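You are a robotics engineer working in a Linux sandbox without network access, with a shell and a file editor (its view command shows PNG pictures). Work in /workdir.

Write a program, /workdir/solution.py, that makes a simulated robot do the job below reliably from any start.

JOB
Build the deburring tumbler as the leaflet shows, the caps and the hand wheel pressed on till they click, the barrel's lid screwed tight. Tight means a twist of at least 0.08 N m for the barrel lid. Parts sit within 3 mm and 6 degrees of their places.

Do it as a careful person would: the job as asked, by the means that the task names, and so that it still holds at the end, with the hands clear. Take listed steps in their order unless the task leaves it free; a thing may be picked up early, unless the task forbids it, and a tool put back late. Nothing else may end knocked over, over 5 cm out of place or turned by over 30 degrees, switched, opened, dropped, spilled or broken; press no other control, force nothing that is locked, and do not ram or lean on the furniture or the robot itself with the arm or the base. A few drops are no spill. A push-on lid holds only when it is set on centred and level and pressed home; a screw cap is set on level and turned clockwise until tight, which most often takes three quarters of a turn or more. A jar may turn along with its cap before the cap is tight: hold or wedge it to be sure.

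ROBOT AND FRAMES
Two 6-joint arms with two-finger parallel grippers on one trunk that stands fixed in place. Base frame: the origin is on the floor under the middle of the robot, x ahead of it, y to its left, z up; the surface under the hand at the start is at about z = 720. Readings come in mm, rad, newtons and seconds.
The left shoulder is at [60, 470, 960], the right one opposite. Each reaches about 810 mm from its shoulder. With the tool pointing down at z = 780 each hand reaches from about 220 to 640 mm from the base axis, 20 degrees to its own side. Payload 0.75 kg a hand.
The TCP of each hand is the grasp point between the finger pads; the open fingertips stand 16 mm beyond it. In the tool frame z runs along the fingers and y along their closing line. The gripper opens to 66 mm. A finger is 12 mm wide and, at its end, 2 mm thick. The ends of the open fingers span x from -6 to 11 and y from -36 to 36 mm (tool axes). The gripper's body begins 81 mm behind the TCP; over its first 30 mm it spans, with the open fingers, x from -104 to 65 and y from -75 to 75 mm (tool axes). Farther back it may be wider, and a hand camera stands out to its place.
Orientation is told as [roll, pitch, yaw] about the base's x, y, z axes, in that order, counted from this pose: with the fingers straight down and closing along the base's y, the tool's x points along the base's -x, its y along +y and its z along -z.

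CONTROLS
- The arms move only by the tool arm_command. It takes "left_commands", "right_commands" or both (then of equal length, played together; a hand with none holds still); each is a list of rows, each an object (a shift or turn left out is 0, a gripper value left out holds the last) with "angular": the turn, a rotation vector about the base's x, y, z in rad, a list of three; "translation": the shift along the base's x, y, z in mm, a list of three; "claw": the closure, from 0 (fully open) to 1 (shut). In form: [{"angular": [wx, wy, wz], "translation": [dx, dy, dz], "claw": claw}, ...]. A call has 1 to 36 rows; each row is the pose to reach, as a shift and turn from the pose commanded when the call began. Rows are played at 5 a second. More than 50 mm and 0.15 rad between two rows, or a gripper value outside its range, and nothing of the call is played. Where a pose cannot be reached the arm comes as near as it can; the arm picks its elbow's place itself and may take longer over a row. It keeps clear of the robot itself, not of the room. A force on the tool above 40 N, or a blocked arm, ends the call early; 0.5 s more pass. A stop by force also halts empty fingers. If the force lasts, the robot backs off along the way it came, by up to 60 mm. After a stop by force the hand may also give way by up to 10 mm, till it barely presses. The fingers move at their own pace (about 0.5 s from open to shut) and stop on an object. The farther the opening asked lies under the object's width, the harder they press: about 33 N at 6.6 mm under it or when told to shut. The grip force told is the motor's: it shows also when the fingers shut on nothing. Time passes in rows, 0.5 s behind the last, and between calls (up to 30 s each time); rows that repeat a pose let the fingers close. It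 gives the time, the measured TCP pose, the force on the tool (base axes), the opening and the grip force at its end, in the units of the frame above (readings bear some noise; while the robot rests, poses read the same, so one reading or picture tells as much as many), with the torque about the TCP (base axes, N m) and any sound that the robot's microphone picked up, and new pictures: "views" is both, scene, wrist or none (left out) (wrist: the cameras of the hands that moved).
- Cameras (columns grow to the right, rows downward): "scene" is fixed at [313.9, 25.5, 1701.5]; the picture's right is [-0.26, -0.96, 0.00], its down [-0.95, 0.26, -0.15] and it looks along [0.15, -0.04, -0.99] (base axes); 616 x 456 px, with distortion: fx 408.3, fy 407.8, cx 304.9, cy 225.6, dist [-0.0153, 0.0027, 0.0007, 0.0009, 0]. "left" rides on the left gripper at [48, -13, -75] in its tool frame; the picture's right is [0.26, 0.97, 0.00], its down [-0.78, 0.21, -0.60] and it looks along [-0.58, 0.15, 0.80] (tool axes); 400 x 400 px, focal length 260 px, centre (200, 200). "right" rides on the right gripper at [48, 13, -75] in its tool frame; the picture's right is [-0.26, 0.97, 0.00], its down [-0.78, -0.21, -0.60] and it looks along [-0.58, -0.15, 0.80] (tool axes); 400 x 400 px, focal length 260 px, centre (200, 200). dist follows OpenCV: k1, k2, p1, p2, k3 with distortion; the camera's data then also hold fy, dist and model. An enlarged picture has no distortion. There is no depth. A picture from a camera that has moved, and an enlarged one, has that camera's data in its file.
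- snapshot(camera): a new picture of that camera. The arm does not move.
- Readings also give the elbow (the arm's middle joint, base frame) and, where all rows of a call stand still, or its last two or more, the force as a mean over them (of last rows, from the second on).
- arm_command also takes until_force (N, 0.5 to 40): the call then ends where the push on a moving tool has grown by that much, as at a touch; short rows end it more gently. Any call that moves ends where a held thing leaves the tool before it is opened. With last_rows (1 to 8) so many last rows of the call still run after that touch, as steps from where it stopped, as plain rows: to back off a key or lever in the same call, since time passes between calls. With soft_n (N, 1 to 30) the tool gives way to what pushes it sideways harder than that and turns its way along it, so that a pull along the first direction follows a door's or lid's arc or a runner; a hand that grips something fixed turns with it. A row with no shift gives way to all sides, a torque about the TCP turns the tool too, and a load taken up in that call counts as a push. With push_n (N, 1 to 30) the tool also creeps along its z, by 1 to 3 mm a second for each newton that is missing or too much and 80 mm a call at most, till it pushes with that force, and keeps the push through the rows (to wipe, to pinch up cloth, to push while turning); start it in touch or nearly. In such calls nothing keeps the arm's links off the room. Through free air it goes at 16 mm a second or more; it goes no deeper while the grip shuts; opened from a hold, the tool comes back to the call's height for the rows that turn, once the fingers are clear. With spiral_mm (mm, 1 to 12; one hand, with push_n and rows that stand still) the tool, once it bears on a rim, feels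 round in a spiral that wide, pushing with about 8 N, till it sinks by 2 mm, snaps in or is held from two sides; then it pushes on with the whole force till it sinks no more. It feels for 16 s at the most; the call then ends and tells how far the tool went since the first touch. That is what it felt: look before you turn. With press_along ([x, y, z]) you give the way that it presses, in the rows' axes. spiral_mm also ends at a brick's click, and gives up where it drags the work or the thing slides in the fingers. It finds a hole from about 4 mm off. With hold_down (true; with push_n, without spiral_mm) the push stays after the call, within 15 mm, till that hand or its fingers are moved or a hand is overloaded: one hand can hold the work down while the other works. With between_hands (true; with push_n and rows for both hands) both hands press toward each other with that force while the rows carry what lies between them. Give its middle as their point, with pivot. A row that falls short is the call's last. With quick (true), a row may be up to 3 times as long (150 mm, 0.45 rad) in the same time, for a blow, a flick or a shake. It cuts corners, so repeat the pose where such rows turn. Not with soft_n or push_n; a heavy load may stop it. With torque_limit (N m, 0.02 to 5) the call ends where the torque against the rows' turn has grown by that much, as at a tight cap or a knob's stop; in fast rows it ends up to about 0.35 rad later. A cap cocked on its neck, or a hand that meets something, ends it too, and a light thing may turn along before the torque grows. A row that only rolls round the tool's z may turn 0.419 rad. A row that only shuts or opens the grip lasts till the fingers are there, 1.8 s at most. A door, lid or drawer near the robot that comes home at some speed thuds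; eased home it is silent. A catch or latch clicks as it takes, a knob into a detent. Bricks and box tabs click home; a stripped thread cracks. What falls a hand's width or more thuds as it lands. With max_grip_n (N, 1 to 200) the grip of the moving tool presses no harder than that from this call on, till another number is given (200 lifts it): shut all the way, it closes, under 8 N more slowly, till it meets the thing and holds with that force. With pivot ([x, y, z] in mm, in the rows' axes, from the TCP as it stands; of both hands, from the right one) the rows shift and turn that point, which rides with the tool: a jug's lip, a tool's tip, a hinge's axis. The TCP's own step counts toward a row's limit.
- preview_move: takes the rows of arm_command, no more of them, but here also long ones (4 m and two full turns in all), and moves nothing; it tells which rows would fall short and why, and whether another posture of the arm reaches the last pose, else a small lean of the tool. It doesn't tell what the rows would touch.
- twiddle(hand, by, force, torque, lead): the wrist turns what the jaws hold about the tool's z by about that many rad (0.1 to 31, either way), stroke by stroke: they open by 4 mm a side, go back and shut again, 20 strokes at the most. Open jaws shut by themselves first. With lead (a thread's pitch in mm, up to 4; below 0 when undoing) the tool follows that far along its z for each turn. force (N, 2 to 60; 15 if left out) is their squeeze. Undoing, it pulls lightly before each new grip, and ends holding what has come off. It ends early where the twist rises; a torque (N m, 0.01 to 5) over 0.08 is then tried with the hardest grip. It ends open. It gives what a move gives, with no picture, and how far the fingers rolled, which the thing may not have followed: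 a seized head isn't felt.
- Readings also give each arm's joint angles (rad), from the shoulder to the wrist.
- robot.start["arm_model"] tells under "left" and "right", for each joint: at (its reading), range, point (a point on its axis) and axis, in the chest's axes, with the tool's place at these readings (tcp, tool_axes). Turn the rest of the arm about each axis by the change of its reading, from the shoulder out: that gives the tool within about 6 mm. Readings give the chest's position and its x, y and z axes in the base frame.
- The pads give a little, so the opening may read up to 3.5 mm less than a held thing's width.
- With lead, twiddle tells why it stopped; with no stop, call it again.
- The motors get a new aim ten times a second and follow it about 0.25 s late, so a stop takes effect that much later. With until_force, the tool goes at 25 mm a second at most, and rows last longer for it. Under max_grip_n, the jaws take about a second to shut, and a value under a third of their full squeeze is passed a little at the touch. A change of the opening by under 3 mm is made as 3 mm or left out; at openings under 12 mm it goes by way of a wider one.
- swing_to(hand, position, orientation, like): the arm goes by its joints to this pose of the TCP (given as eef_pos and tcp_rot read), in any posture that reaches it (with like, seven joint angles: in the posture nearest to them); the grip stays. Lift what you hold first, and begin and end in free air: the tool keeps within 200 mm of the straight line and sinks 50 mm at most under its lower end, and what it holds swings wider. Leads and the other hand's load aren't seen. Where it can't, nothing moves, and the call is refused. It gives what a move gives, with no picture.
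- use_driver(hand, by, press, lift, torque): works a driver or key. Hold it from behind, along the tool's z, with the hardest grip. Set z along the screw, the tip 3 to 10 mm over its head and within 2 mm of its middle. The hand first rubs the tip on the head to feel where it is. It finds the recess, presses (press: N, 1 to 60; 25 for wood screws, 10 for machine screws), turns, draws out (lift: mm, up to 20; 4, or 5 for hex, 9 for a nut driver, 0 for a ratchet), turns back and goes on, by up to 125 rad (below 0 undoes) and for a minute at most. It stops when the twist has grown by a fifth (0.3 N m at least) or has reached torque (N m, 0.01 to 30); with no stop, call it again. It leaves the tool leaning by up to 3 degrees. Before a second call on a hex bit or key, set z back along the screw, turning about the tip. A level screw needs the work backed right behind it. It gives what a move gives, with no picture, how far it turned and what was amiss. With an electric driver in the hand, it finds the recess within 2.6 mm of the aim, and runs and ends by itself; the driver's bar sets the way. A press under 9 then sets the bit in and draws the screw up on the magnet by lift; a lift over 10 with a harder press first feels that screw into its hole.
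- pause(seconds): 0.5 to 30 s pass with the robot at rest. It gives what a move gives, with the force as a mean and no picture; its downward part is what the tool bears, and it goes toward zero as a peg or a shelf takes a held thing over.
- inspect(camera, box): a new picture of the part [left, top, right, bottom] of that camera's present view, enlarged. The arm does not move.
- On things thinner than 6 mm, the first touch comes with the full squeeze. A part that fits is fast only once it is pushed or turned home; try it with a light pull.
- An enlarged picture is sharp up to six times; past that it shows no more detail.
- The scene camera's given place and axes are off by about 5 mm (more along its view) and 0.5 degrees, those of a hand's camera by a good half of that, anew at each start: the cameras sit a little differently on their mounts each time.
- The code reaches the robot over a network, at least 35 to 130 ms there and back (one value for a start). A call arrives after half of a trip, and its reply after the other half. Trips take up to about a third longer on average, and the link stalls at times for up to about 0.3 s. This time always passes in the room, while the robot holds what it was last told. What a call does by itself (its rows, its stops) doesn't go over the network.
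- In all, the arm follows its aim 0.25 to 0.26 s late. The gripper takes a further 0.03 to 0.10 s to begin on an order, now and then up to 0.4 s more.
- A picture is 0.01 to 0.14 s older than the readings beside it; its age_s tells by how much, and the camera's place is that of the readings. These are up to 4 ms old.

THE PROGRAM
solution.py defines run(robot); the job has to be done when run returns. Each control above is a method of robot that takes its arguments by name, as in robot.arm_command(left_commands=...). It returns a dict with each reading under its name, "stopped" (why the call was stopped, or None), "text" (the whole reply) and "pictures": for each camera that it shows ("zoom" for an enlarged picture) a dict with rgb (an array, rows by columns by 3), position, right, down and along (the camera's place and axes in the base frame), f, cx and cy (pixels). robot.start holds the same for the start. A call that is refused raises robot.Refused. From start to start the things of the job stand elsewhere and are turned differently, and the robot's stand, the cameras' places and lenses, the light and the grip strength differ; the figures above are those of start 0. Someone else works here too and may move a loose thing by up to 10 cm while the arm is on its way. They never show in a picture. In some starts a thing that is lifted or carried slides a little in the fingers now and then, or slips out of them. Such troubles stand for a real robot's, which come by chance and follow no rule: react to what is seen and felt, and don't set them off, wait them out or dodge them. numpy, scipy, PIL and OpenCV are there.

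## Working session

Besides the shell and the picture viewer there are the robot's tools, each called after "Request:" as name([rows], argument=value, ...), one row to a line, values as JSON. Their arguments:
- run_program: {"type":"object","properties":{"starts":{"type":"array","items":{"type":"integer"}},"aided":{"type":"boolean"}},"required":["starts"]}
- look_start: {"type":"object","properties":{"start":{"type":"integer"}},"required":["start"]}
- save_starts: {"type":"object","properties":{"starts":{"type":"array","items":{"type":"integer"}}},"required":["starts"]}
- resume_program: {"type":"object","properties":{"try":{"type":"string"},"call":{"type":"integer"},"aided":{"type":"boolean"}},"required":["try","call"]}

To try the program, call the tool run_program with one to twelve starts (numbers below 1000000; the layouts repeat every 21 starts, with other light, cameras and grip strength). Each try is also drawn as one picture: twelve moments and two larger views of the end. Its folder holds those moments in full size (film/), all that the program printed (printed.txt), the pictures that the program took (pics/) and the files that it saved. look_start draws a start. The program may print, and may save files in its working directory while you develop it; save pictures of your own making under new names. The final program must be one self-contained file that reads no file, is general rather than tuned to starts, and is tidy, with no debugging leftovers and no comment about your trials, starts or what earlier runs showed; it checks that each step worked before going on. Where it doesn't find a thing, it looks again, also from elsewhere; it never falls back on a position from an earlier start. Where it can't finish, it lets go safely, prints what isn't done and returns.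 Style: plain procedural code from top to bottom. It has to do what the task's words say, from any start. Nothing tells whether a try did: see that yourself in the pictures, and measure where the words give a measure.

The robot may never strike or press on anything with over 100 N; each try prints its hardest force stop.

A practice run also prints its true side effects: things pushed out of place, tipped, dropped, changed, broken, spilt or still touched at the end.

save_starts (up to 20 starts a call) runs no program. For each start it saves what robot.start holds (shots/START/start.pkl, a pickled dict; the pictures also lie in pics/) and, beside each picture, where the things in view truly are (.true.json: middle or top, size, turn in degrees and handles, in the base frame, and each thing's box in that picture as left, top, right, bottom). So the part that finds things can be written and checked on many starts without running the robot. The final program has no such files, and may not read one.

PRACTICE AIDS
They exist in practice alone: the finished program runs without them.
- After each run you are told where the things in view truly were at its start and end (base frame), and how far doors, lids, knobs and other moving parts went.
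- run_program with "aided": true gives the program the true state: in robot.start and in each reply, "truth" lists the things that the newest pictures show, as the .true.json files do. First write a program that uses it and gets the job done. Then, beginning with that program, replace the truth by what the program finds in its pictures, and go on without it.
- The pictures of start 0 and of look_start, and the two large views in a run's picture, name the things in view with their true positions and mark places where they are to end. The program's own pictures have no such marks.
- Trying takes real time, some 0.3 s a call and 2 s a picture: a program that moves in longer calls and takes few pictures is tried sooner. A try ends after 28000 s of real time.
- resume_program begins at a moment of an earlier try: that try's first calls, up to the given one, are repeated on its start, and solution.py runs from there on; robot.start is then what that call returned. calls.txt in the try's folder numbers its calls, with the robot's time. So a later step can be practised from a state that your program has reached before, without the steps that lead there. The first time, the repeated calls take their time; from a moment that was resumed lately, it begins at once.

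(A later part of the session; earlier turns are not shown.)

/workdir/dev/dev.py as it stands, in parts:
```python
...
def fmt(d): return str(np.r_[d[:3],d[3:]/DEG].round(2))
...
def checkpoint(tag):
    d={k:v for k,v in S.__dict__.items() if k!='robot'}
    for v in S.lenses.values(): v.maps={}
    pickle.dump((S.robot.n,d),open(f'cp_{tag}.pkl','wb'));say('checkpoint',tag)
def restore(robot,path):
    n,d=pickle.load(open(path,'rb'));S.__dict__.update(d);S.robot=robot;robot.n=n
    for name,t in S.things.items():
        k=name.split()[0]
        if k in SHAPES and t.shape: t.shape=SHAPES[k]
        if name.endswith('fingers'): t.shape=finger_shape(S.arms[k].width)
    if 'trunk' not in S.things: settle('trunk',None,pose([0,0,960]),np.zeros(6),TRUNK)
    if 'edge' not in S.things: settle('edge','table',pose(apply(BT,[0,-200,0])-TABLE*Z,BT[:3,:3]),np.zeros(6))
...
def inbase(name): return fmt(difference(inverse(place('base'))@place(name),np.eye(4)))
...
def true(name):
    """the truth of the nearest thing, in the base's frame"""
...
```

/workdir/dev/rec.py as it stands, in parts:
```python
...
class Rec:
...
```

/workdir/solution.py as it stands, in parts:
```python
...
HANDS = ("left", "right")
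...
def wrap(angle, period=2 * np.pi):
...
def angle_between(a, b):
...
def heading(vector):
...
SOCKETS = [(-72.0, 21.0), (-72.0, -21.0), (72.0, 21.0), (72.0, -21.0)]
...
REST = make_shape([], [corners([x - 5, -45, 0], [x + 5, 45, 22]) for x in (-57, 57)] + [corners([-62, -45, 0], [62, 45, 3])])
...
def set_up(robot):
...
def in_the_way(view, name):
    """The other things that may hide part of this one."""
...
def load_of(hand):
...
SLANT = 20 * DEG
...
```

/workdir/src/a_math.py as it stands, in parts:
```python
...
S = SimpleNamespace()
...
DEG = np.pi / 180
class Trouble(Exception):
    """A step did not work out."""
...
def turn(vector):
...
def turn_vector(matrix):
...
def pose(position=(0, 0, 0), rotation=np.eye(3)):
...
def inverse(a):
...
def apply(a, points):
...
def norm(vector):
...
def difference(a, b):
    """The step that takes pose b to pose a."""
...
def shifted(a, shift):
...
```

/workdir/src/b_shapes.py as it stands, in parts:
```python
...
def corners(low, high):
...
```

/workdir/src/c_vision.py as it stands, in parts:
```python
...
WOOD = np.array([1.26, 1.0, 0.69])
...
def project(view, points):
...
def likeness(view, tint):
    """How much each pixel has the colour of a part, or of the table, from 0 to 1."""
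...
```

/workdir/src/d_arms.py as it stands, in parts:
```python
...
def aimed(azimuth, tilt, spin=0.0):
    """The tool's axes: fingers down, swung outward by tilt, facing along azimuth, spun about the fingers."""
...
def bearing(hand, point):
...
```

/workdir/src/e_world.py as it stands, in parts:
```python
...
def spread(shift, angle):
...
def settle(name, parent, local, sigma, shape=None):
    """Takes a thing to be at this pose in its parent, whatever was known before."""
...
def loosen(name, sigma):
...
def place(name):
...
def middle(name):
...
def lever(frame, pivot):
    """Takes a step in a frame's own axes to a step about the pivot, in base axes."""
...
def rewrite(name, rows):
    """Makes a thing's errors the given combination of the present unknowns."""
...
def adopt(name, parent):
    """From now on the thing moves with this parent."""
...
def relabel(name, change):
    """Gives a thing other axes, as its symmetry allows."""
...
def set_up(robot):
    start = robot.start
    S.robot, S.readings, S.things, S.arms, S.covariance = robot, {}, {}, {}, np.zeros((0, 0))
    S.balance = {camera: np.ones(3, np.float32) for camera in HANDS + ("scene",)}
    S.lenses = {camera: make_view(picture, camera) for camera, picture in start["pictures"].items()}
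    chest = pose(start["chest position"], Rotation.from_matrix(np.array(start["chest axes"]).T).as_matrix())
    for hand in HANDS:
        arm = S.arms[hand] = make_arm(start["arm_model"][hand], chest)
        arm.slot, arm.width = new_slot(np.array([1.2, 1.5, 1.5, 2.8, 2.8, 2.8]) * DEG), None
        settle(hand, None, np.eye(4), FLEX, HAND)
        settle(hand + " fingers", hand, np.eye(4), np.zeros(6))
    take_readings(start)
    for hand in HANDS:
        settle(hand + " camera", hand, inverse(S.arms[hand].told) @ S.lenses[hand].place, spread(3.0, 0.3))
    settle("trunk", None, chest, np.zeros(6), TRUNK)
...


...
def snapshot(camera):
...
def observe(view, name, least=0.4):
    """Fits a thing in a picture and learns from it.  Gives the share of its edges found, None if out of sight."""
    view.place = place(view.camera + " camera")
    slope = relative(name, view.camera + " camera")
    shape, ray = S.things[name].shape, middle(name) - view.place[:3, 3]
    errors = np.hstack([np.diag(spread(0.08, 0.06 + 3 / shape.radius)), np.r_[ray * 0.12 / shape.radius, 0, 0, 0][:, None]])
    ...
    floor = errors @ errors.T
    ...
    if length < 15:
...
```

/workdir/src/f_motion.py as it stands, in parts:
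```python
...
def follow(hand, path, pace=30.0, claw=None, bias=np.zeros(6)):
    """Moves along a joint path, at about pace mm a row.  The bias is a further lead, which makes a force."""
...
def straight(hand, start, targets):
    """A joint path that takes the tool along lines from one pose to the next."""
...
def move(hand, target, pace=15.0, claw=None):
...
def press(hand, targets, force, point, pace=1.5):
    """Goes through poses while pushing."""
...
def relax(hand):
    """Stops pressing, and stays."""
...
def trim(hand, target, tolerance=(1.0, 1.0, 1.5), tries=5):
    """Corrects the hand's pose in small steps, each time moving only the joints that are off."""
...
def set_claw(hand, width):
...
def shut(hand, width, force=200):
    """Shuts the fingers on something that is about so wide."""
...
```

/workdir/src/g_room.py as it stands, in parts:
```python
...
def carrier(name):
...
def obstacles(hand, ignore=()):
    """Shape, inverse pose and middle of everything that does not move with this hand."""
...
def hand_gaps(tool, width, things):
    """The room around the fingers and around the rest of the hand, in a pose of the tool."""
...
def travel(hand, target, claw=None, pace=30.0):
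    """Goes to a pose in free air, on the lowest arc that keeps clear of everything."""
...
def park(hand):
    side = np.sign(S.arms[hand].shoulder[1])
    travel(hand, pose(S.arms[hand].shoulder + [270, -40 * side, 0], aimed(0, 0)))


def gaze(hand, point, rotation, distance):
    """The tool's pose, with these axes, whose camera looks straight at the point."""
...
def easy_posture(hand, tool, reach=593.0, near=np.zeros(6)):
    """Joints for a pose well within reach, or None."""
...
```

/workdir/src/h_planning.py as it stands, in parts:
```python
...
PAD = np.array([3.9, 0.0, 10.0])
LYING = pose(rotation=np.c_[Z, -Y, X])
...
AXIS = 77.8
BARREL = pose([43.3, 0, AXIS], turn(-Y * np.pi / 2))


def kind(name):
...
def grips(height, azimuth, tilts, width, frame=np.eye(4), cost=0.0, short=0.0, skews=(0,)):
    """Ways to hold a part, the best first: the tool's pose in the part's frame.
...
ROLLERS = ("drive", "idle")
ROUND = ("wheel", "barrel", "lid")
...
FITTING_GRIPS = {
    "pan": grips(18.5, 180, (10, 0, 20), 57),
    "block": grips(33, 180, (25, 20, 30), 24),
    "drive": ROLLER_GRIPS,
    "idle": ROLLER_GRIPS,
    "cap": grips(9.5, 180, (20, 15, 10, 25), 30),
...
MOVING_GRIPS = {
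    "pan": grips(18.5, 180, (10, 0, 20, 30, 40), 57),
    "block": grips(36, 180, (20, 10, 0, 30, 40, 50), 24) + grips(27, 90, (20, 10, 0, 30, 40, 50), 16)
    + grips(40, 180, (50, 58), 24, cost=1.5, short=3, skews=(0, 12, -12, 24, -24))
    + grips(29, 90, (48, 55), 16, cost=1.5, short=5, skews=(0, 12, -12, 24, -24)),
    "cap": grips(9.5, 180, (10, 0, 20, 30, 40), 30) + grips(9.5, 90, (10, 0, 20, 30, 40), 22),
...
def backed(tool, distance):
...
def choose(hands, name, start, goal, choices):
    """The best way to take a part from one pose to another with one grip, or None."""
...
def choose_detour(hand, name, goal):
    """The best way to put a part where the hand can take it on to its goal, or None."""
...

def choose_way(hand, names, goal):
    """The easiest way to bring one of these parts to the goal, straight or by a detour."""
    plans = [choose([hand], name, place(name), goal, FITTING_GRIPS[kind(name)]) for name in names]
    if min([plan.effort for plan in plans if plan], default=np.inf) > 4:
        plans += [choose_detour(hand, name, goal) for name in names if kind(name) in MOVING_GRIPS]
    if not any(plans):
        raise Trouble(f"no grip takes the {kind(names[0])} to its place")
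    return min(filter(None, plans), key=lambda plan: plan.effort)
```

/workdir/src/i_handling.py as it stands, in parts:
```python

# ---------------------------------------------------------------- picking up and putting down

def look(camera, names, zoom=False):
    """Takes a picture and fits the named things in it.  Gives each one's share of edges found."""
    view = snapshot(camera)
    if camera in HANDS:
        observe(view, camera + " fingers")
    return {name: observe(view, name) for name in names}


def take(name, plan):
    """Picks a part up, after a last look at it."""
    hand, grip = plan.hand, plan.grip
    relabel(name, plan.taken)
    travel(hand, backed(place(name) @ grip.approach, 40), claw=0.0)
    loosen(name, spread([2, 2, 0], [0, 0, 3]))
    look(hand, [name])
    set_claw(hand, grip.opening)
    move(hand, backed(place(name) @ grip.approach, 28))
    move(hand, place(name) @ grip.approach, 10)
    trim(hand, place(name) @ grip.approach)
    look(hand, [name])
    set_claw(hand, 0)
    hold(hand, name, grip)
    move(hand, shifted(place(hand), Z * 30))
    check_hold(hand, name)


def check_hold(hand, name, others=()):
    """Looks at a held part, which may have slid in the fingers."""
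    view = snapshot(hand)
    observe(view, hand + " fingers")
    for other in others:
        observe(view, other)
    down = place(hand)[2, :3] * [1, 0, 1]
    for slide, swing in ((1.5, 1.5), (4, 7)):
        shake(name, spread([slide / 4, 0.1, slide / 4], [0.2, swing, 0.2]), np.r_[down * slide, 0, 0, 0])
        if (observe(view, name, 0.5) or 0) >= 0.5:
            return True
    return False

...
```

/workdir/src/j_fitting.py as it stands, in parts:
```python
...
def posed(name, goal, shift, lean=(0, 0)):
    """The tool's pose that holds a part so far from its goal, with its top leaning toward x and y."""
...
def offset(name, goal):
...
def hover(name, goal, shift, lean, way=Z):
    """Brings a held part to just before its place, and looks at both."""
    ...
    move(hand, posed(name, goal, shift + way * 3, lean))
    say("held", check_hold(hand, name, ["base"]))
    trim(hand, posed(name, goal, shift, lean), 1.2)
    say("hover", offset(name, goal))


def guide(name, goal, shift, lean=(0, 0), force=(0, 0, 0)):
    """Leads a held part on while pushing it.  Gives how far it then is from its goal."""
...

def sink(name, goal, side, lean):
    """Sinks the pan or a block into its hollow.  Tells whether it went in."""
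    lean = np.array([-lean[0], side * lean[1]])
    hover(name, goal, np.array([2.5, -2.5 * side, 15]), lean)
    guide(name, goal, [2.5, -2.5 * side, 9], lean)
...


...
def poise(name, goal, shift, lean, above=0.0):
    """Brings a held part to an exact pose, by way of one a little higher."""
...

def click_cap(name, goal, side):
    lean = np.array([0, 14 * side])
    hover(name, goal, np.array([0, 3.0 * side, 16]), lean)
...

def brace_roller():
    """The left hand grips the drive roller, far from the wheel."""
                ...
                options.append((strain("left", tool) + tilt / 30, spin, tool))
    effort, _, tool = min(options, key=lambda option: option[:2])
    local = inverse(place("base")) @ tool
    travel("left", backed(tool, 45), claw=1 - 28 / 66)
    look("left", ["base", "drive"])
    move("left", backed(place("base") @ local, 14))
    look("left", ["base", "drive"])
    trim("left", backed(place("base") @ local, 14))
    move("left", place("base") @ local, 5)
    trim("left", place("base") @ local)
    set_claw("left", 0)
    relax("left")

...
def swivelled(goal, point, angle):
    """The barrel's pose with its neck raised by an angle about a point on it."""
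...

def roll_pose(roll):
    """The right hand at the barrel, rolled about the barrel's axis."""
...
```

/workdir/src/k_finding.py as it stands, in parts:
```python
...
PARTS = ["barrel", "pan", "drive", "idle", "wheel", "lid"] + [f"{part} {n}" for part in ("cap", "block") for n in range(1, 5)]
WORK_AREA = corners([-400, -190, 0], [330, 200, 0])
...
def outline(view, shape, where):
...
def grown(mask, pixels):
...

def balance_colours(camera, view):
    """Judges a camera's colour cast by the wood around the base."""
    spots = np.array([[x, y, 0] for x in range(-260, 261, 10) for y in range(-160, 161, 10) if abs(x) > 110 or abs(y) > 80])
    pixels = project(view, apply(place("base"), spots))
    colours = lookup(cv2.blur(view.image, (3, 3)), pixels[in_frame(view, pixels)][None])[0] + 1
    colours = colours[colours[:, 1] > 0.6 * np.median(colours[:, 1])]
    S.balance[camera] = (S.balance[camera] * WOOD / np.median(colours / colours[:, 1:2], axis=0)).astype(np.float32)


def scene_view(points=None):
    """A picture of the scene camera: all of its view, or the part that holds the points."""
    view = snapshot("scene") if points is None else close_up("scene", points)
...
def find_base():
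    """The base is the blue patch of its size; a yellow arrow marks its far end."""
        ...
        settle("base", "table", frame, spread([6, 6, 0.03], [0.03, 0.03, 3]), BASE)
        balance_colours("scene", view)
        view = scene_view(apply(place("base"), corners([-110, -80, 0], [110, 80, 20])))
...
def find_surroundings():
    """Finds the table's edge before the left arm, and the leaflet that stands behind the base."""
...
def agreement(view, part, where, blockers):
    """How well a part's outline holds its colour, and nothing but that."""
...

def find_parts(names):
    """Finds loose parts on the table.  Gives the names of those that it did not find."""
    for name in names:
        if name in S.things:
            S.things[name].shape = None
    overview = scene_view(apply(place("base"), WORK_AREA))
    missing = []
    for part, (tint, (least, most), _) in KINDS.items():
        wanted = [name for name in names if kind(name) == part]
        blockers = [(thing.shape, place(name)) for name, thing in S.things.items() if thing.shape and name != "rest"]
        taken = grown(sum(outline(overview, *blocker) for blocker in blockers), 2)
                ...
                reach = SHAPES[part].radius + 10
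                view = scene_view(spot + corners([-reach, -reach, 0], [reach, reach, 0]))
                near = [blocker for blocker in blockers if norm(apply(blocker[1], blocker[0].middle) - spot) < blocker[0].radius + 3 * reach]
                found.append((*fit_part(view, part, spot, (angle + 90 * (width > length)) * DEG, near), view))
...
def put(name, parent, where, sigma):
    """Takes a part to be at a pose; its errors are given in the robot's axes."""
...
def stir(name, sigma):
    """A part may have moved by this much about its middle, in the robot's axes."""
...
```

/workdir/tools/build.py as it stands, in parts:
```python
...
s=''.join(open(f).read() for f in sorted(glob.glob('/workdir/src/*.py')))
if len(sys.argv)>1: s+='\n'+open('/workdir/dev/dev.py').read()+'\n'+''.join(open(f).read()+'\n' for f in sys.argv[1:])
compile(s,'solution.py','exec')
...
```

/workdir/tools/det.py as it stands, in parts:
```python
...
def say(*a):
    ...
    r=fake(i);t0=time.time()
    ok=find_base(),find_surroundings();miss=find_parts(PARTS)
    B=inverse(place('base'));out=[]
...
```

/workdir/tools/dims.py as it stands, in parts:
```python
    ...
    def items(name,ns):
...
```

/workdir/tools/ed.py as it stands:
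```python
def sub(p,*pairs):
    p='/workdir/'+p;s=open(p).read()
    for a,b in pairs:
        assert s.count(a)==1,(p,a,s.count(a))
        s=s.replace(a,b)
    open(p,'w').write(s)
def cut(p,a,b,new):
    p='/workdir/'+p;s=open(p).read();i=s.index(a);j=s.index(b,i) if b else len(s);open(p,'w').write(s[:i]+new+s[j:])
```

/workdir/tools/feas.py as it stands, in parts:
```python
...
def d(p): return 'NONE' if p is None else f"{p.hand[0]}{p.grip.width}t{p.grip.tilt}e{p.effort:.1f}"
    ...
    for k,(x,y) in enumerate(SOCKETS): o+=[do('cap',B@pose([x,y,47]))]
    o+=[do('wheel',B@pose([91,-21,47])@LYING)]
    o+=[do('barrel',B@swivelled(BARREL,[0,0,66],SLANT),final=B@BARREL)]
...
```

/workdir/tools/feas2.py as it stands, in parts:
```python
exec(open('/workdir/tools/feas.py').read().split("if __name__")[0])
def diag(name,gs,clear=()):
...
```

```bash
cd /workdir && python3 - <<'E'
exec(open('tools/ed.py').read())
cut('src/h_planning.py','def choose_way',None,'''def choose_way(hand, names, goal):
    """A way to bring one of these parts to the goal, straight or by a detour.

    Those farthest back go first, before the growing tumbler stands in the way.
    """
    plans = []
    for name in sorted(names, key=lambda name: -apply(inverse(place("edge")), middle(name))[1]):
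        plans += filter(None, [choose([hand], name, place(name), goal, FITTING_GRIPS[kind(name)])])
        if all(plan.effort > 4 for plan in plans) and kind(name) in MOVING_GRIPS:
            plans += filter(None, [choose_detour(hand, name, goal)])
        if any(plan.effort < 7 for plan in plans):
            break
    if not plans:
        raise Trouble(f"no grip takes the {kind(names[0])} to its place")
    return min(plans, key=lambda plan: plan.effort)
''')
sub('tools/feas.py',("B@pose([91,-21,47])@LYING)","B@pose([91,-21,47])@LYING@pose(rotation=turn(Z*np.pi)))"))
open('src/i_handling.py','w').write('''
# ---------------------------------------------------------------- picking up and putting down

def loose_parts():
    return [name for name in PARTS if name in S.things and S.things[name].shape and name not in S.fitted
            and not carrier(name)]


def hand_view(hand):
    view = snapshot(hand)
    observe(view, hand + " fingers")
    return view


def seen(view, name, least=0.45):
    return (observe(view, name, least) or 0) >= least


def check_table(view):
    """Makes sure that the picture shows no bare wood where a thing should stand."""
    view.place = place(view.camera + " camera")
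    for name in ["base"] + loose_parts():
        inside = outline(view, S.things[name].shape, place(name))
        scale = view.focal / norm(middle(name) - view.place[:3, 3])
        bare = likeness(view, "wood")[grown(1 - inside, 4 * scale) == 0]
        if len(bare) > 60 * scale ** 2 and bare.sum() > min(0.9 * len(bare), 1000 * scale ** 2) and not seen(view, name):
            raise Trouble(f"the {name} is no longer where it was")


def aim_at(hand, name):
    """Looks at a part before the fingers; it may have been pushed a little."""
    view = hand_view(hand)
    for shift, angle in ((2, 3), (7, 8)):
        stir(name, spread([shift, shift, 0], [0, 0, angle * (kind(name) not in ROUND or abs(place(name)[2, 2]) < 0.7)]))
        if seen(view, name):
            return view
    raise Trouble(f"the {name} is not where it was")


def grasp(plan):
    """Shuts the fingers on a part, after a last look at it."""
    name, hand, grip = plan.name, plan.hand, plan.grip
    relabel(name, plan.taken)
    travel(hand, backed(place(name) @ grip.approach, 40), claw=0.0)
    check_table(aim_at(hand, name))
    check_table(scene_view(apply(place("base"), WORK_AREA)))
    set_claw(hand, grip.opening)
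    move(hand, backed(place(name) @ grip.approach, 28))
    move(hand, place(name) @ grip.approach, 10)
    trim(hand, place(name) @ grip.approach)
    view = hand_view(hand)
    if not seen(view, name, 0.3) or norm(difference(place(name) @ grip.approach, place(hand))[:3]) > 4:
        move(hand, backed(place(hand), 40))
        raise Trouble(f"the {name} is not between the fingers")
    plan.origin = place(name) @ grip.approach @ inverse(grip.tool)
    shut(hand, grip.width)
    hold(hand, name, grip)


def take(plan):
    say("==== take", plan.name, plan.hand, plan.grip.tilt, plan.grip.width, round(plan.effort, 1), inbase(plan.name))
    if plan.hand != S.busy:
        park(S.busy)
        S.busy = plan.hand
    grasp(plan)
    S.carried[plan.hand] = plan
    move(plan.hand, shifted(place(plan.hand), Z * 30))
    check_hold(plan.name, hand_view(plan.hand))


def hold(hand, name, grip):
    """The part now rides in the hand, centred and squared by the fingers."""
    adopt(name, hand)
    thing, ideal = S.things[name], inverse(grip.tool)
    spot = apply(grip.tool, PAD)
    rotation = turn(Y * turn_vector(thing.local[:3, :3] @ ideal[:3, :3].T)[1]) @ ideal[:3, :3]
    thing.local = pose(apply(thing.local, spot) * [1, 0, 1] - rotation @ spot, rotation)
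    about_pads = lever(thing.local, PAD)
    rows = np.zeros((6, len(S.covariance)))
    rows[:, thing.slot] = np.linalg.inv(about_pads) @ np.diag([1, 0, 1, 0, 1, 0]) @ about_pads
    rewrite(name, rows)
    shake(name, spread([0.4, 0.2, 0.4], [0.4, 0.7, 0.4]))


def shake(name, sigma, slide=np.zeros(6)):
    """A held part may have moved by this much about the pads, in the tool's axes."""
    thing = S.things[name]
    root = np.linalg.solve(lever(thing.local, PAD), np.c_[np.diag(sigma), slide])
    S.covariance[thing.slot, thing.slot] += root @ root.T


def check_hold(name, view):
    """Looks at a held part, which may have slid in the fingers."""
    hand = carrier(name)
    down = place(hand)[2, :3] * [1, 0, 1]
    if S.arms[hand].width > 5:
        for slide, swing in ((1.5, 1.5), (4, 7), (6, 15)):
            shake(name, spread([slide / 4, 0.1, slide / 4], [0.2, swing, 0.2]), np.r_[down * slide, 0, 0, 0])
            if seen(view, name, 0.5):
                say("hold", name, fmt(difference(S.things[name].local, inverse(S.carried[hand].grip.tool))))
                return
    raise Trouble(f"the {name} has slipped in the fingers")


def tool_for(name, goal):
    """The pose of the hand that brings its part to the goal."""
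    return goal @ inverse(S.things[name].local)


def let_go(name, parent, opening):
    """Opens the fingers and backs away."""
    hand = carrier(name)
    relax(hand)
    set_claw(hand, opening)
    adopt(name, parent)
    S.carried.pop(hand, None)
    move(hand, backed(place(hand), 35))


def put_down(name, spot):
    """Sets a held part down at a pose, and looks at it."""
    hand = carrier(name)
    travel(hand, shifted(tool_for(name, spot), Z * 25))
    view = hand_view(hand)
    check_hold(name, view)
    check_table(view)
    goal = tool_for(name, spot)
    move(hand, shifted(goal, Z * 4), 10)
    trim(hand, shifted(goal, Z * 4), 2.0)
    move(hand, shifted(goal, Z * -1), 3)
    press(hand, [shifted(goal, Z * -2)], -2 * Z, place(name)[:3, 3])
    let_go(name, "table", S.carried[hand].grip.opening)
    put(name, "table", pose(np.r_[place(name)[:2, 3], spot[2, 3]], spot[:3, :3]), spread([0.5, 0.5, 0.03], 0.03))
    aim_at(hand, name)


def fetch(hand, names, goal):
    """Takes one of the parts with a grip that reaches the goal, moving it nearer first if need be."""
    plan = choose_way(hand, names, goal)
    if plan.detour:
        take(plan)
        put_down(plan.name, plan.goal)
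        plan = choose([hand], plan.name, place(plan.name), goal, FITTING_GRIPS[kind(plan.name)])
        if plan is None:
            raise Trouble(f"no grip takes the {kind(names[0])} to its place")
    take(plan)
    return plan


def view_from(hand, point, azimuth, spin, distance):
    """Takes a hand to where its camera looks at the point.  Tells whether there is such a pose."""
    for tilt in np.arange(0, 0.8, 0.1):
        tool = gaze(hand, point, aimed(bearing(hand, point) + azimuth, tilt, spin), distance)
        if easy_posture(hand, tool, 580) is not None and min(hand_gaps(tool, 66, obstacles(hand))) > 25:
            travel(hand, tool, claw=0.0)
            return True
    return False


def calibrate(hand):
    """Learns the arm's and its camera's errors from several views of the base."""
    good = 0
    for azimuth, spin, distance in ((0, 0, 270), (0.5, 0, 215), (-0.5, 0, 215), (0, 0.3, 200)):
        if view_from(hand, apply(place("base"), [0, 0, 20]), azimuth, spin, distance):
            view = hand_view(hand)
            if not good:
                balance_colours(view)
            good += seen(view, "base")
    if good < 2:
        raise Trouble(f"the {hand} camera does not see the base where it was")
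    S.calibrated.add(hand)
''')
sub('src/k_finding.py',('def balance_colours(camera, view):','def balance_colours(view):'),('balance_colours("scene", view)','balance_colours(view)'),
('''    pixels = project(view, apply(place("base"), spots))
''','''    view.place = place(view.camera + " camera")
    pixels = project(view, apply(place("base"), spots))
'''),
('''    S.balance[camera] = (S.balance[camera] * WOOD / np.median(colours / colours[:, 1:2], axis=0)).astype(np.float32)
''','''    factors = (WOOD / np.median(colours / colours[:, 1:2], axis=0)).astype(np.float32)
    S.balance[view.camera] = S.balance[view.camera] * factors
    view.image, view.maps = view.image * factors, {}
'''),
('''def find_parts(names):
    """Finds loose parts on the table.  Gives the names of those that it did not find."""
    for name in names:
        if name in S.things:
            S.things[name].shape = None
    overview = scene_view(apply(place("base"), WORK_AREA))
''','''def find_parts(names, overview):
    """Finds loose parts in a picture of the table.  Gives the names of those that it did not find."""
    for name in names:
        if name in S.things:
            S.things[name].shape, S.things[name].parent = None, "table"
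    camera = overview.camera
    overview.place = place(camera + " camera")
'''),
('if thing.shape and name != "rest"]','if thing.shape and name not in ("rest", camera)]'),
('''                view = scene_view(spot + corners([-reach, -reach, 0], [reach, reach, 0]))
''','''                view = scene_view(spot + corners([-reach, -reach, 0], [reach, reach, 0])) if camera == "scene" else overview
'''),
('''    """A picture of the scene camera: all of its view, or the part that holds the points."""''','''    """A picture from the scene camera: all of its view, or the part that holds the points."""'''))
sub('tools/det.py',("find_parts(PARTS)","find_parts(PARTS,scene_view(apply(place('base'),WORK_AREA)))"))
sub('src/g_room.py',('''    side = np.sign(S.arms[hand].shoulder[1])
    travel(hand, pose(S.arms[hand].shoulder + [270, -40 * side, 0], aimed(0, 0)))
''','''    """Takes a hand out of the way, and out of the scene camera's sight of the table."""
    shoulder = S.arms[hand].shoulder
    target = pose(shoulder + [270, -40 * np.sign(shoulder[1]), 0], aimed(0, 0))
    if norm(place(hand)[:3, 3] - target[:3, 3]) > 40:
        travel(hand, target)
'''))
sub('src/e_world.py',('''    S.balance = {''','''    S.fitted, S.carried, S.calibrated, S.busy = {}, {}, set(), "right"
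    S.balance = {'''))

sub('src/j_fitting.py',
('''    say("held", check_hold(hand, name, ["base"]))
''','''    view = hand_view(hand)
    if not seen(view, "base", 0.3):
        check_table(scene_view(apply(place("base"), WORK_AREA)))
    check_hold(name, view)
'''),
('''def sink(name, goal, side, lean):
    """Sinks the pan or a block into its hollow.  Tells whether it went in."""
    lean = np.array([-lean[0], side * lean[1]])
''','''def sink(name, goal):
    """Sinks the pan or a block into its hollow.  Tells whether it went in."""
    side = 1 if goal[1, 3] > 5 else -1
    lean = np.array([-1.5, 2.5 * side] if name == "pan" else [-6, 4.5 * side])
'''),
('''def click_cap(name, goal, side):
''','''def click_cap(name, goal):
    side = np.sign(goal[1, 3])
'''),
('''    effort, _, tool = min(options, key=lambda option: option[:2])
''','''    effort, _, tool = min(options, key=lambda option: option[:2], default=(np.inf, 0, None))
    if effort == np.inf:
        raise Trouble("the left hand cannot get at the drive roller")
'''),
('''    travel("left", backed(tool, 45), claw=1 - 28 / 66)
    look("left", ["base", "drive"])
    move("left", backed(place("base") @ local, 14))
    look("left", ["base", "drive"])
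''','''    travel("left", backed(tool, 45), claw=1 - 28 / 66)
    look("left", "base", "drive")
    move("left", backed(place("base") @ local, 14))
    look("left", "base", "drive")
'''),
('''    set_claw("left", 0)
''','''    shut("left", 18)
'''),
('''def brace_roller():''','''def look(hand, *names):
    view = hand_view(hand)
    return all([seen(view, name, 0.4) for name in names])


def brace_roller():'''))
cut('src/j_fitting.py','def roll_pose',None,'''
# ---------------------------------------------------------------- the lid
# The left hand holds the lid still, and the right hand turns the barrel into it, stroke by stroke.

def roll_pose(roll):
    """The right hand at the barrel, rolled about the barrel's axis."""
    return backed(place("base") @ pose([10, 0, AXIS], turn(X * roll * DEG)) @ grips(0, 180, (18,), 56)[0].tool, 1.0)


def roll_hand(start, end):
    follow("right", straight("right", S.arms["right"].wish, [roll_pose(roll) for roll in np.linspace(start, end, 5)]), 12)


def grip_barrel():
    """The right hand takes hold of the barrel on the rollers, and centres it between their flanges."""
    travel("right", backed(roll_pose(0), 45), claw=0.0)
    stir("barrel", spread(0.7, 0.5))
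    look("right", "base", "barrel")
    move("right", roll_pose(0), 8)
    trim("right", roll_pose(0), 0.7)
    shut("right", 56)
    adopt("barrel", "right")
    shake("barrel", spread([0.3, 1, 0.5], [1, 0.3, 1]))
    look("right", "barrel")
    say("grip", offset("barrel", BARREL))
    centred = pose(place("base")[:3, :3] @ -offset("barrel", BARREL)) @ place("right")
    press("right", [centred], np.zeros(3), centred[:3, 3])
    say("seat", offset("barrel", BARREL))


def set_lid(name, goal):
    """Hooks the lid's near edge over the neck, and pushes the lid on."""
    way = goal[:3, 0]
    look("left", "barrel", name)
    mouth = pose(apply(inverse(place("base")) @ place("barrel"), [0, 0, 98]), goal[:3, :3])
    say("mouth", mouth[:3, 3])
    leaning = pose(mouth[:3, 3], turn(np.cross(way, X) * 10 * DEG) @ goal[:3, :3])
    poise(name, leaning, 2.5 * way - 5 * X, (0, 0))
    guide(name, leaning, 2.5 * way + 3 * X, force=X)
    guide(name, leaning, -1.5 * way + 3 * X, force=2 * X - 3 * way)
    guide(name, mouth, -0.5 * way + 7 * X, force=3 * X)
    if guide(name, mouth, 7 * X, force=3 * X)[0] > 3.5:
        return True
    guide(name, mouth, -8 * X)
    return False


def lid_height():
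    """How far the lid's rim is from the barrel's bottom, as the left camera sees it."""
    loosen("barrel", spread([0.1, 0.1, 0.5], [0.1, 0.1, 0]))
    if not seen(snapshot("left"), "barrel"):
        raise Trouble("the barrel is not in line with the lid")
    return -S.things["barrel"].local[2, 3]


def tighten(name, goal):
    """Turns the barrel till the lid is drawn home and the twist rises.  Tells whether it came to that."""
    settle("barrel", name, pose([0, 0, -92]), spread([0.3, 0.3, 1.5], [0.5, 0.5, 0]))
    rolls, heights, twists = np.linspace(22, -22, 4), [], []
    for stroke in range(36):
        set_claw("right", 64)
        heights.append(lid_height())
        home = heights[-1] < LID_HOME + 1.5
        say("height", heights[-1], offset("barrel", BARREL))
        if home and stroke > 1 and heights[-2] - heights[-1] < 0.1:
            return True
        if stroke > 7 and heights[-8] - heights[-1] < 0.5:
            return False
        press("left", [posed(name, goal, X * (LID_HOME - heights[-1]) - 0.5 * Z)], X * (not home), place(name)[:3, 3])
        roll_hand(rolls[-1] if stroke else 0, rolls[0])
        shut("right", 56, 14)
        twists.append([])
        for start, end in zip(rolls, rolls[1:]):
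            roll_hand(start, end)
            twists[-1].append(place("base")[:3, 0] @ S.readings["right_wrist_torque"])
            say("twist", twists[-1][-1], place("base")[:3, 0] @ S.readings["left_wrist_torque"], S.readings["right_grip_force"])
            free = np.median([earlier[len(twists[-1]) - 1] for earlier in twists[:-1]]) if stroke else 0.25
            if home and twists[-1][-1] > free + 0.2:
                return True
    return False


def screw_lid(name, goal):
    way = goal[:3, 0]
    hover(name, goal, -20 * X + 2 * way, (0, 0), way)
    grip_barrel()
    if not any(set_lid(name, goal) for _ in range(3)):
        let_go("barrel", "base", 66)
        park("right")
        return False
    return finish_lid(name, goal)


def finish_lid(name, goal):
    S.carried.pop("left", None)
    tight = tighten(name, goal)
    set_claw("right", 66)
    height = lid_height()
    say("final height", height)
    move("right", backed(place("right"), 45))
    settle("barrel", "base", BARREL, spread([0.5, 0.5, 1.5], [0.7, 0.7, 0]))
    set_claw("left", 50)
    settle(name, "barrel", pose([0, 0, height], turn(Z * 45 * DEG)), spread([0.2, 0.2, 0.3], [0.3, 0.3, 0]))
    move("left", backed(place("left"), 45))
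    park("left")
    return tight and height < LID_HOME + 1.2
''')
sub('src/h_planning.py',('''BARREL = pose([43.3, 0, AXIS], turn(-Y * np.pi / 2))
''','''BARREL = pose([43.3, 0, AXIS], turn(-Y * np.pi / 2))
LID_HOME = 86.0
'''))
E
sed -n '/^def push_wheel/,/^def swivelled/p' src/j_fitting.py | head -5
```

```text
def push_wheel(name, goal):
    lean = np.array([-10, 0])
    hover(name, goal, np.array([17, 0, 1.5]), lean, X)
    guide(name, goal, [11.5, 0, 1.5], lean)
    guide(name, goal, [9, 0, -0.5], lean)
```

```bash
cd /workdir && python3 - <<'E'
exec(open('tools/ed.py').read())
sub('src/j_fitting.py',("turn(Z * 45 * DEG)), spread([0.2","turn(-Z * 45 * DEG)), spread([0.2"),("X * (not home), place(name)","np.zeros(3), place(name)"),
('''    check_hold(name, view)
''','''    if not check_hold(name, view):
        raise Trouble(f"the {name} has slipped in the fingers")
'''))
cut('src/i_handling.py','def check_hold','def tool_for','''def check_hold(name, view):
    """Looks at a held part, which may have slid in the fingers.  Tells whether it found it."""
    hand = carrier(name)
    if S.arms[hand].width < 5:
        raise Trouble(f"the {name} has slipped out of the fingers")
    down = place(hand)[2, :3] * [1, 0, 1]
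    for slide, swing in ((1.5, 1.5), (4, 7), (6, 15)):
        shake(name, spread([slide / 4, 0.1, slide / 4], [0.2, swing, 0.2]), np.r_[down * slide, 0, 0, 0])
        if seen(view, name, 0.5):
            say("hold", name, fmt(difference(S.things[name].local, inverse(S.carried[hand].grip.tool))))
            return True
    return False


''')
open('src/l_job.py','w').write('''
# ---------------------------------------------------------------- the job

def step(part, goal, fit, opening, way=Z, hand="right", coming=None):
    """A step of the leaflet: the part's place on the base, how it is fitted, and the pose in which it comes."""
    return SimpleNamespace(part=part, goal=goal, fit=fit, opening=opening, way=way, hand=hand, coming=coming)


LID = pose(BARREL[:3, 3] - LID_HOME * X, turn(X * 45 * DEG) @ BARREL[:3, :3])
STEPS = [
    step("pan", pose([0, 0, 10]), sink, 66),
    *[step("block", pose([x, y, 10]), sink, 30) for x, y in SOCKETS[::-1]],
    step("drive", shifted(LYING, [0, -21, 47.4]), lay_roller, 26),
    step("idle", shifted(LYING, [0, 21, 47.4]), lay_roller, 26),
    *[step("cap", pose([x, y, 47]), click_cap, 36) for x, y in SOCKETS],
    step("wheel", pose([91, -21, 47.3], turn(X * np.pi) @ LYING[:3, :3]), push_wheel, 54, X),
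    step("barrel", BARREL, lay_barrel, 66, coming=swivelled(BARREL, [0, 0, 66], SLANT)),
    step("lid", LID, screw_lid, 50, -X, "left", shifted(LID, [-10, 0, 4]))]


def steps_left():
    return [todo for todo in STEPS if not any(todo is done for done in S.fitted.values())]


def misfit(name, goal):
    """How far a part is from its place, as a share of what is allowed."""
    now = inverse(place("base")) @ place(name)
    angle = angle_between(now[:3, 2], goal[:3, 2])
    if kind(name) not in ROUND + ROLLERS:
        angle = max(angle, abs(wrap(heading(now[:3, 0]) - heading(goal[:3, 0]), np.pi)))
    centre = S.things[name].shape.middle
    return max(norm(apply(now, centre) - apply(goal, centre)) / 3, angle / (6 * DEG))


def in_place(view, name):
    """Whether a picture shows a fitted part at its place; None if it does not show the part."""
    stir(name, spread(1.0, 1.5))
    share = observe(view, name)
    say("in place", name, share, round(misfit(name, S.fitted[name].goal), 2), inbase(name))
    return None if share is None or 0.25 < share < 0.4 else share >= 0.4 and misfit(name, S.fitted[name].goal) < 0.8


def fix_in_place(name):
    """A part that is seen to be seated is where its seat holds it."""
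    if kind(name) in ("barrel", "lid"):
        return
    now, goal = S.things[name].local, S.fitted[name].goal
    flip = turn(Z * np.pi * (now[:3, 0] @ goal[:3, 0] < 0))
    settle(name, "base", goal @ pose(rotation=flip), spread([0.4, 0.4, 0.5], 0.5))


def do_step(todo):
    names = [name for name in loose_parts() if kind(name) == todo.part]
    if not names:
        raise Trouble(f"no {todo.part} is to be seen")
    plan = fetch(todo.hand, names, place("base") @ (todo.goal if todo.coming is None else todo.coming))
    name, hand = plan.name, plan.hand
    goal = inverse(place("base")) @ plan.goal if todo.coming is None else todo.goal
    for _ in range(3):
        if todo.fit(name, goal):
            break
        say("FIT FAILED", name)
        if hand not in S.carried:
            raise Trouble(f"the {name} is not fast")
        relax(hand)
        move(hand, shifted(place(hand), place("base")[:3, :3] @ todo.way * 15))
    else:
        raise Trouble(f"the {name} does not go into its place")
    S.fitted[name] = todo
    if carrier(name):
        let_go(name, "base", todo.opening)
        view = hand_view(hand)
        observe(view, "base")
        if not in_place(view, name):
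            raise Trouble(f"the {name} is not seen at its place")
        fix_in_place(name)
    say("done", name, true(name))


def free_hand(hand):
    """Puts back what a hand carries, lets go of anything else, and parks the hand."""
    arm, plan = S.arms[hand], S.carried.get(hand)
    relax(hand)
    if plan and arm.width > 5:
        try:
            move(hand, shifted(backed(place(hand), 8), Z * 15))
            put_down(plan.name, plan.origin)
        except (Trouble, S.robot.Refused) as trouble:
            print("Could not put the part back:", trouble)
    S.carried.pop(hand, None)
    if arm.width < 60:
        set_claw(hand, arm.width + 10)
    for name in load_of(hand):
        adopt(name, "base")
    if min(hand_gaps(place(hand), arm.width, obstacles(hand))) < 10:
        move(hand, backed(place(hand), 35))
    park(hand)


def survey():
    """Finds the base and the loose parts afresh, and checks what has been fitted."""
    if "base" in S.things:
        stir("base", spread([0.7, 0.7, 0], [0, 0, 0.4]))
        view = scene_view(apply(place("base"), corners([-110, -60, 0], [110, 60, 60])))
    if not ("base" in S.things and seen(view, "base", 0.35)):
        if not find_base():
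            raise Trouble("the base is not to be seen")
        view = scene_view(apply(place("base"), corners([-110, -60, 0], [110, 60, 60])))
    if "leaflet" not in S.things and not find_surroundings():
        raise Trouble("the leaflet is not to be seen")
    for name in list(S.fitted):
        if in_place(view, name) is False:
            del S.fitted[name]
        else:
            fix_in_place(name)
    lost = [name for name in PARTS if name not in S.fitted and not still_there(name)]
    lost = lost and find_parts(lost, scene_view(apply(place("base"), WORK_AREA)))
    if "rest" not in S.things and not set(ROLLERS) & set(lost):
        centre = (place("drive")[:3, 3] + place("idle")[:3, 3]) / 2
        settle("rest", "table", pose(centre * [1, 1, 0], turn(Z * heading(place("drive")[:3, 2]))), np.zeros(6), REST)
    for hand in HANDS:
        if hand not in S.calibrated:
            calibrate(hand)
            park(hand)
            find_surroundings()
    for hand, x, y in (("left", -190, -60), ("right", 170, -60), ("right", 170, 90), ("right", -60, 60), ("left", 0, -120)):
        if lost and view_from(hand, apply(place("base"), [x, y, 0]), 0, 0, 260):
            lost = find_parts(lost, hand_view(hand))
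            park(hand)
    say("survey", lost, [(name, inbase(name)) for name in loose_parts()])


def still_there(name):
    """Whether the scene camera shows a loose part where it was thought to be."""
    if name not in S.things or not S.things[name].shape:
        return False
    view = scene_view(apply(place(name), np.vstack(S.things[name].shape.bodies)))
    stir(name, spread([1.5, 1.5, 0], [0, 0, 2]))
    return seen(view, name, 0.6) and agreement(view, kind(name), place(name), in_the_way(view, name)) > 0.3


def run(robot):
    set_up(robot)
    for _ in range(10):
        try:
            for hand in HANDS:
                free_hand(hand)
            survey()
            if not steps_left():
                break
            for todo in steps_left():
                do_step(todo)
        except (Trouble, robot.Refused) as trouble:
            print("Trouble:", trouble)
            say("TROUBLE", trouble)
    else:
        for hand in HANDS:
            try:
                free_hand(hand)
            except (Trouble, robot.Refused) as trouble:
                print("Trouble:", trouble)
    print("Not done:", ", ".join(todo.part for todo in steps_left()) or "nothing")
''')
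open('exp/full.py','w').write('''_run=run
_do_step=do_step
def do_step(todo):
    checkpoint(f"{STEPS.index(todo):02d}{todo.part}");_do_step(todo)
def run(robot):
    import traceback
    try: _run(rec.Rec(robot))
    except Exception: say(traceback.format_exc());raise
    say('END',time.process_time())
''')
sub('dev/dev.py',("d={k:v for k,v in S.__dict__.items() if k!='robot'}","d={k:v for k,v in S.__dict__.items() if k!='robot'};d['fitted']={n:[s is t for s in STEPS].index(True) for n,t in S.fitted.items()}"),
("S.robot=robot;robot.n=n\n","S.robot=robot;robot.n=n;S.fitted={n:STEPS[i] for n,i in S.fitted.items()}\n"))
sub('exp/full.py',("STEPS.index(todo)","[s is todo for s in STEPS].index(True)"))
E
python3 tools/build.py exp/full.py && python3 -m pyflakes solution.py 2>/dev/null | head; export OMP_NUM_THREADS=1; python3 tools/det.py 3; python3 tools/feas.py 15
```

```text
3 (True, True) [] [  4.25 -11.55   0.05   0.     0.     0.1 ] edge -199.7 -0.1 leaf [ -6. 217.] 0.2 [] [] 10s 24
15 pa:r57t20e5.9 bl:l16t20e2.7>r24t20e1.1 bl:l16t20e3.5>r24t20e1.9 bl:l16t48e7.2[-276.  -40.]>r24t25e1.1 bl:l16t55e11.3[-169.   12.]>r24t25e1.8 dr:r18t35e2.8 id:r18t35e5.2 ca:r30t25e2.3 ca:r30t20e3.3 ca:r30t0e4.2>r30t15e1.6 ca:r30t10e2.3 wh:r40t-30e1.8 ba:l56t65e4.2>r56t78e1.2 li:r33t10e5.5>l33t70e3.7 14s
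```

Request:
run_program(starts=[0,6], aided=true)

```text
start 0: the program ran to its end; ended at 369 s after 344 calls; force stops 0; side effects: none; picture: runs/034_start0/film.png
truly, at the start (base frame, mm): chip pan middle [379.0, -64.0, 730.0], turned -126.0 degrees; bearing block middle [683.0, 98.0, 743.0], turned -109.0 degrees; bearing block middle [523.0, 125.0, 743.0], turned -179.0 degrees; bearing block middle [619.0, 89.0, 743.0], turned -125.0 degrees; bearing block middle [457.0, 10.0, 743.0], turned -121.0 degrees; drive roller middle [603.0, -161.0, 740.0], turned 140.0 degrees; idle roller middle [648.0, -185.0, 740.0], turned 140.0 degrees; tumbler barrel middle [656.0, -2.0, 769.0], turned 37.0 degrees; bearing cap middle [267.0, -239.0, 726.0], turned -147.0 degrees; bearing cap middle [300.0, -119.0, 726.0], turned -108.0 degrees; bearing cap middle [317.0, -218.0, 726.0], turned -96.0 degrees; bearing cap middle [376.0, -181.0, 726.0], turned -143.0 degrees; hand wheel middle [364.0, -267.0, 729.0], turned 16.0 degrees; barrel lid middle [534.0, -291.0, 727.0], turned 32.0 degrees; tumbler base middle [491.0, -110.0, 730.0], turned -135.0 degrees; leaflet middle [710.0, -328.0, 853.0], turned -135.0 degrees
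truly, at the end (base frame, mm): chip pan middle [489.0, -111.0, 745.0], turned -135.0 degrees; bearing block middle [683.0, 98.0, 743.0], turned -109.0 degrees; bearing block middle [523.0, 125.0, 743.0], turned -179.0 degrees; bearing block middle [619.0, 89.0, 743.0], turned -125.0 degrees; bearing block middle [457.0, 10.0, 743.0], turned -121.0 degrees; drive roller middle [603.0, -161.0, 740.0], turned 140.0 degrees; idle roller middle [648.0, -185.0, 740.0], turned 140.0 degrees; tumbler barrel middle [656.0, -2.0, 769.0], turned 37.0 degrees; bearing cap middle [267.0, -239.0, 726.0], turned -147.0 degrees; bearing cap middle [300.0, -119.0, 726.0], turned -108.0 degrees; bearing cap middle [317.0, -218.0, 726.0], turned -96.0 degrees; bearing cap middle [376.0, -181.0, 726.0], turned -143.0 degrees; hand wheel middle [364.0, -267.0, 729.0], turned 16.0 degrees; barrel lid middle [534.0, -291.0, 727.0], turned 32.0 degrees; leaflet middle [710.0, -328.0, 853.0], turned -135.0 degrees; tumbler base middle [491.0, -110.0, 730.0], turned -135.0 degrees
Trouble: the pan is not seen at its place
Trouble: no pan is to be seen
Trouble: no pan is to be seen
Trouble: no pan is to be seen
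Trouble: no pan is to be seen
Trouble: no pan is to be seen
Trouble: no pan is to be seen
Trouble: no pan is to be seen
Trouble: no pan is to be seen
Trouble: no pan is to be seen
Not done: pan, block, block, block, block, drive, idle, cap, cap, cap, cap, wheel, barrel, lid

start 6: the program ran to its end; ended at 272 s after 303 calls; force stops 0; side effects: none; picture: runs/034_start6/film.png
truly, at the start (base frame, mm): chip pan middle [417.0, -20.0, 730.0], turned -123.0 degrees; bearing block middle [522.0, 30.0, 743.0], turned -127.0 degrees; bearing block middle [533.0, 120.0, 743.0], turned -133.0 degrees; bearing block middle [623.0, 96.0, 743.0], turned -122.0 degrees; bearing block middle [583.0, -10.0, 743.0], turned -129.0 degrees; drive roller middle [566.0, -197.0, 740.0], turned 140.0 degrees; idle roller middle [611.0, -221.0, 740.0], turned 140.0 degrees; tumbler barrel middle [649.0, -44.0, 769.0], turned 34.0 degrees; bearing cap middle [251.0, -231.0, 726.0], turned -123.0 degrees; bearing cap middle [349.0, -80.0, 726.0], turned -97.0 degrees; bearing cap middle [313.0, -193.0, 726.0], turned -141.0 degrees; bearing cap middle [346.0, -149.0, 726.0], turned -168.0 degrees; hand wheel middle [396.0, -236.0, 729.0], turned 59.0 degrees; barrel lid middle [344.0, -277.0, 727.0], turned 71.0 degrees; tumbler base middle [491.0, -110.0, 730.0], turned -135.0 degrees; roller rest middle [592.0, -204.0, 731.0], turned -130.0 degrees
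truly, at the end (base frame, mm): chip pan middle [490.0, -110.0, 740.0], turned -135.0 degrees; bearing block middle [522.0, 30.0, 743.0], turned -127.0 degrees; bearing block middle [533.0, 120.0, 743.0], turned -133.0 degrees; bearing block middle [623.0, 96.0, 743.0], turned -122.0 degrees; bearing block middle [585.0, -9.0, 743.0], turned -128.0 degrees; drive roller middle [566.0, -197.0, 740.0], turned 140.0 degrees; idle roller middle [611.0, -221.0, 740.0], turned 140.0 degrees; tumbler barrel middle [649.0, -44.0, 769.0], turned 34.0 degrees; bearing cap middle [251.0, -231.0, 726.0], turned -123.0 degrees; bearing cap middle [349.0, -80.0, 726.0], turned -97.0 degrees; bearing cap middle [313.0, -193.0, 726.0], turned -141.0 degrees; bearing cap middle [346.0, -149.0, 726.0], turned -168.0 degrees; hand wheel middle [396.0, -236.0, 729.0], turned 59.0 degrees; barrel lid middle [344.0, -277.0, 727.0], turned 71.0 degrees; roller rest middle [592.0, -204.0, 731.0], turned -130.0 degrees; leaflet middle [710.0, -328.0, 853.0], turned -135.0 degrees
Trouble: the pan is not where it was
Trouble: the barrel is no longer where it was
Trouble: the block 2 is no longer where it was
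Trouble: the block 2 is no longer where it was
Trouble: the block 2 is no longer where it was
Trouble: the block 2 is no longer where it was
Trouble: the block 2 is no longer where it was
Trouble: the block 2 is no longer where it was
Trouble: the block 2 is no longer where it was
Trouble: the block 2 is no longer where it was
Not done: block, block, block, block, drive, idle, cap, cap, cap, cap, wheel, barrel, lid
```

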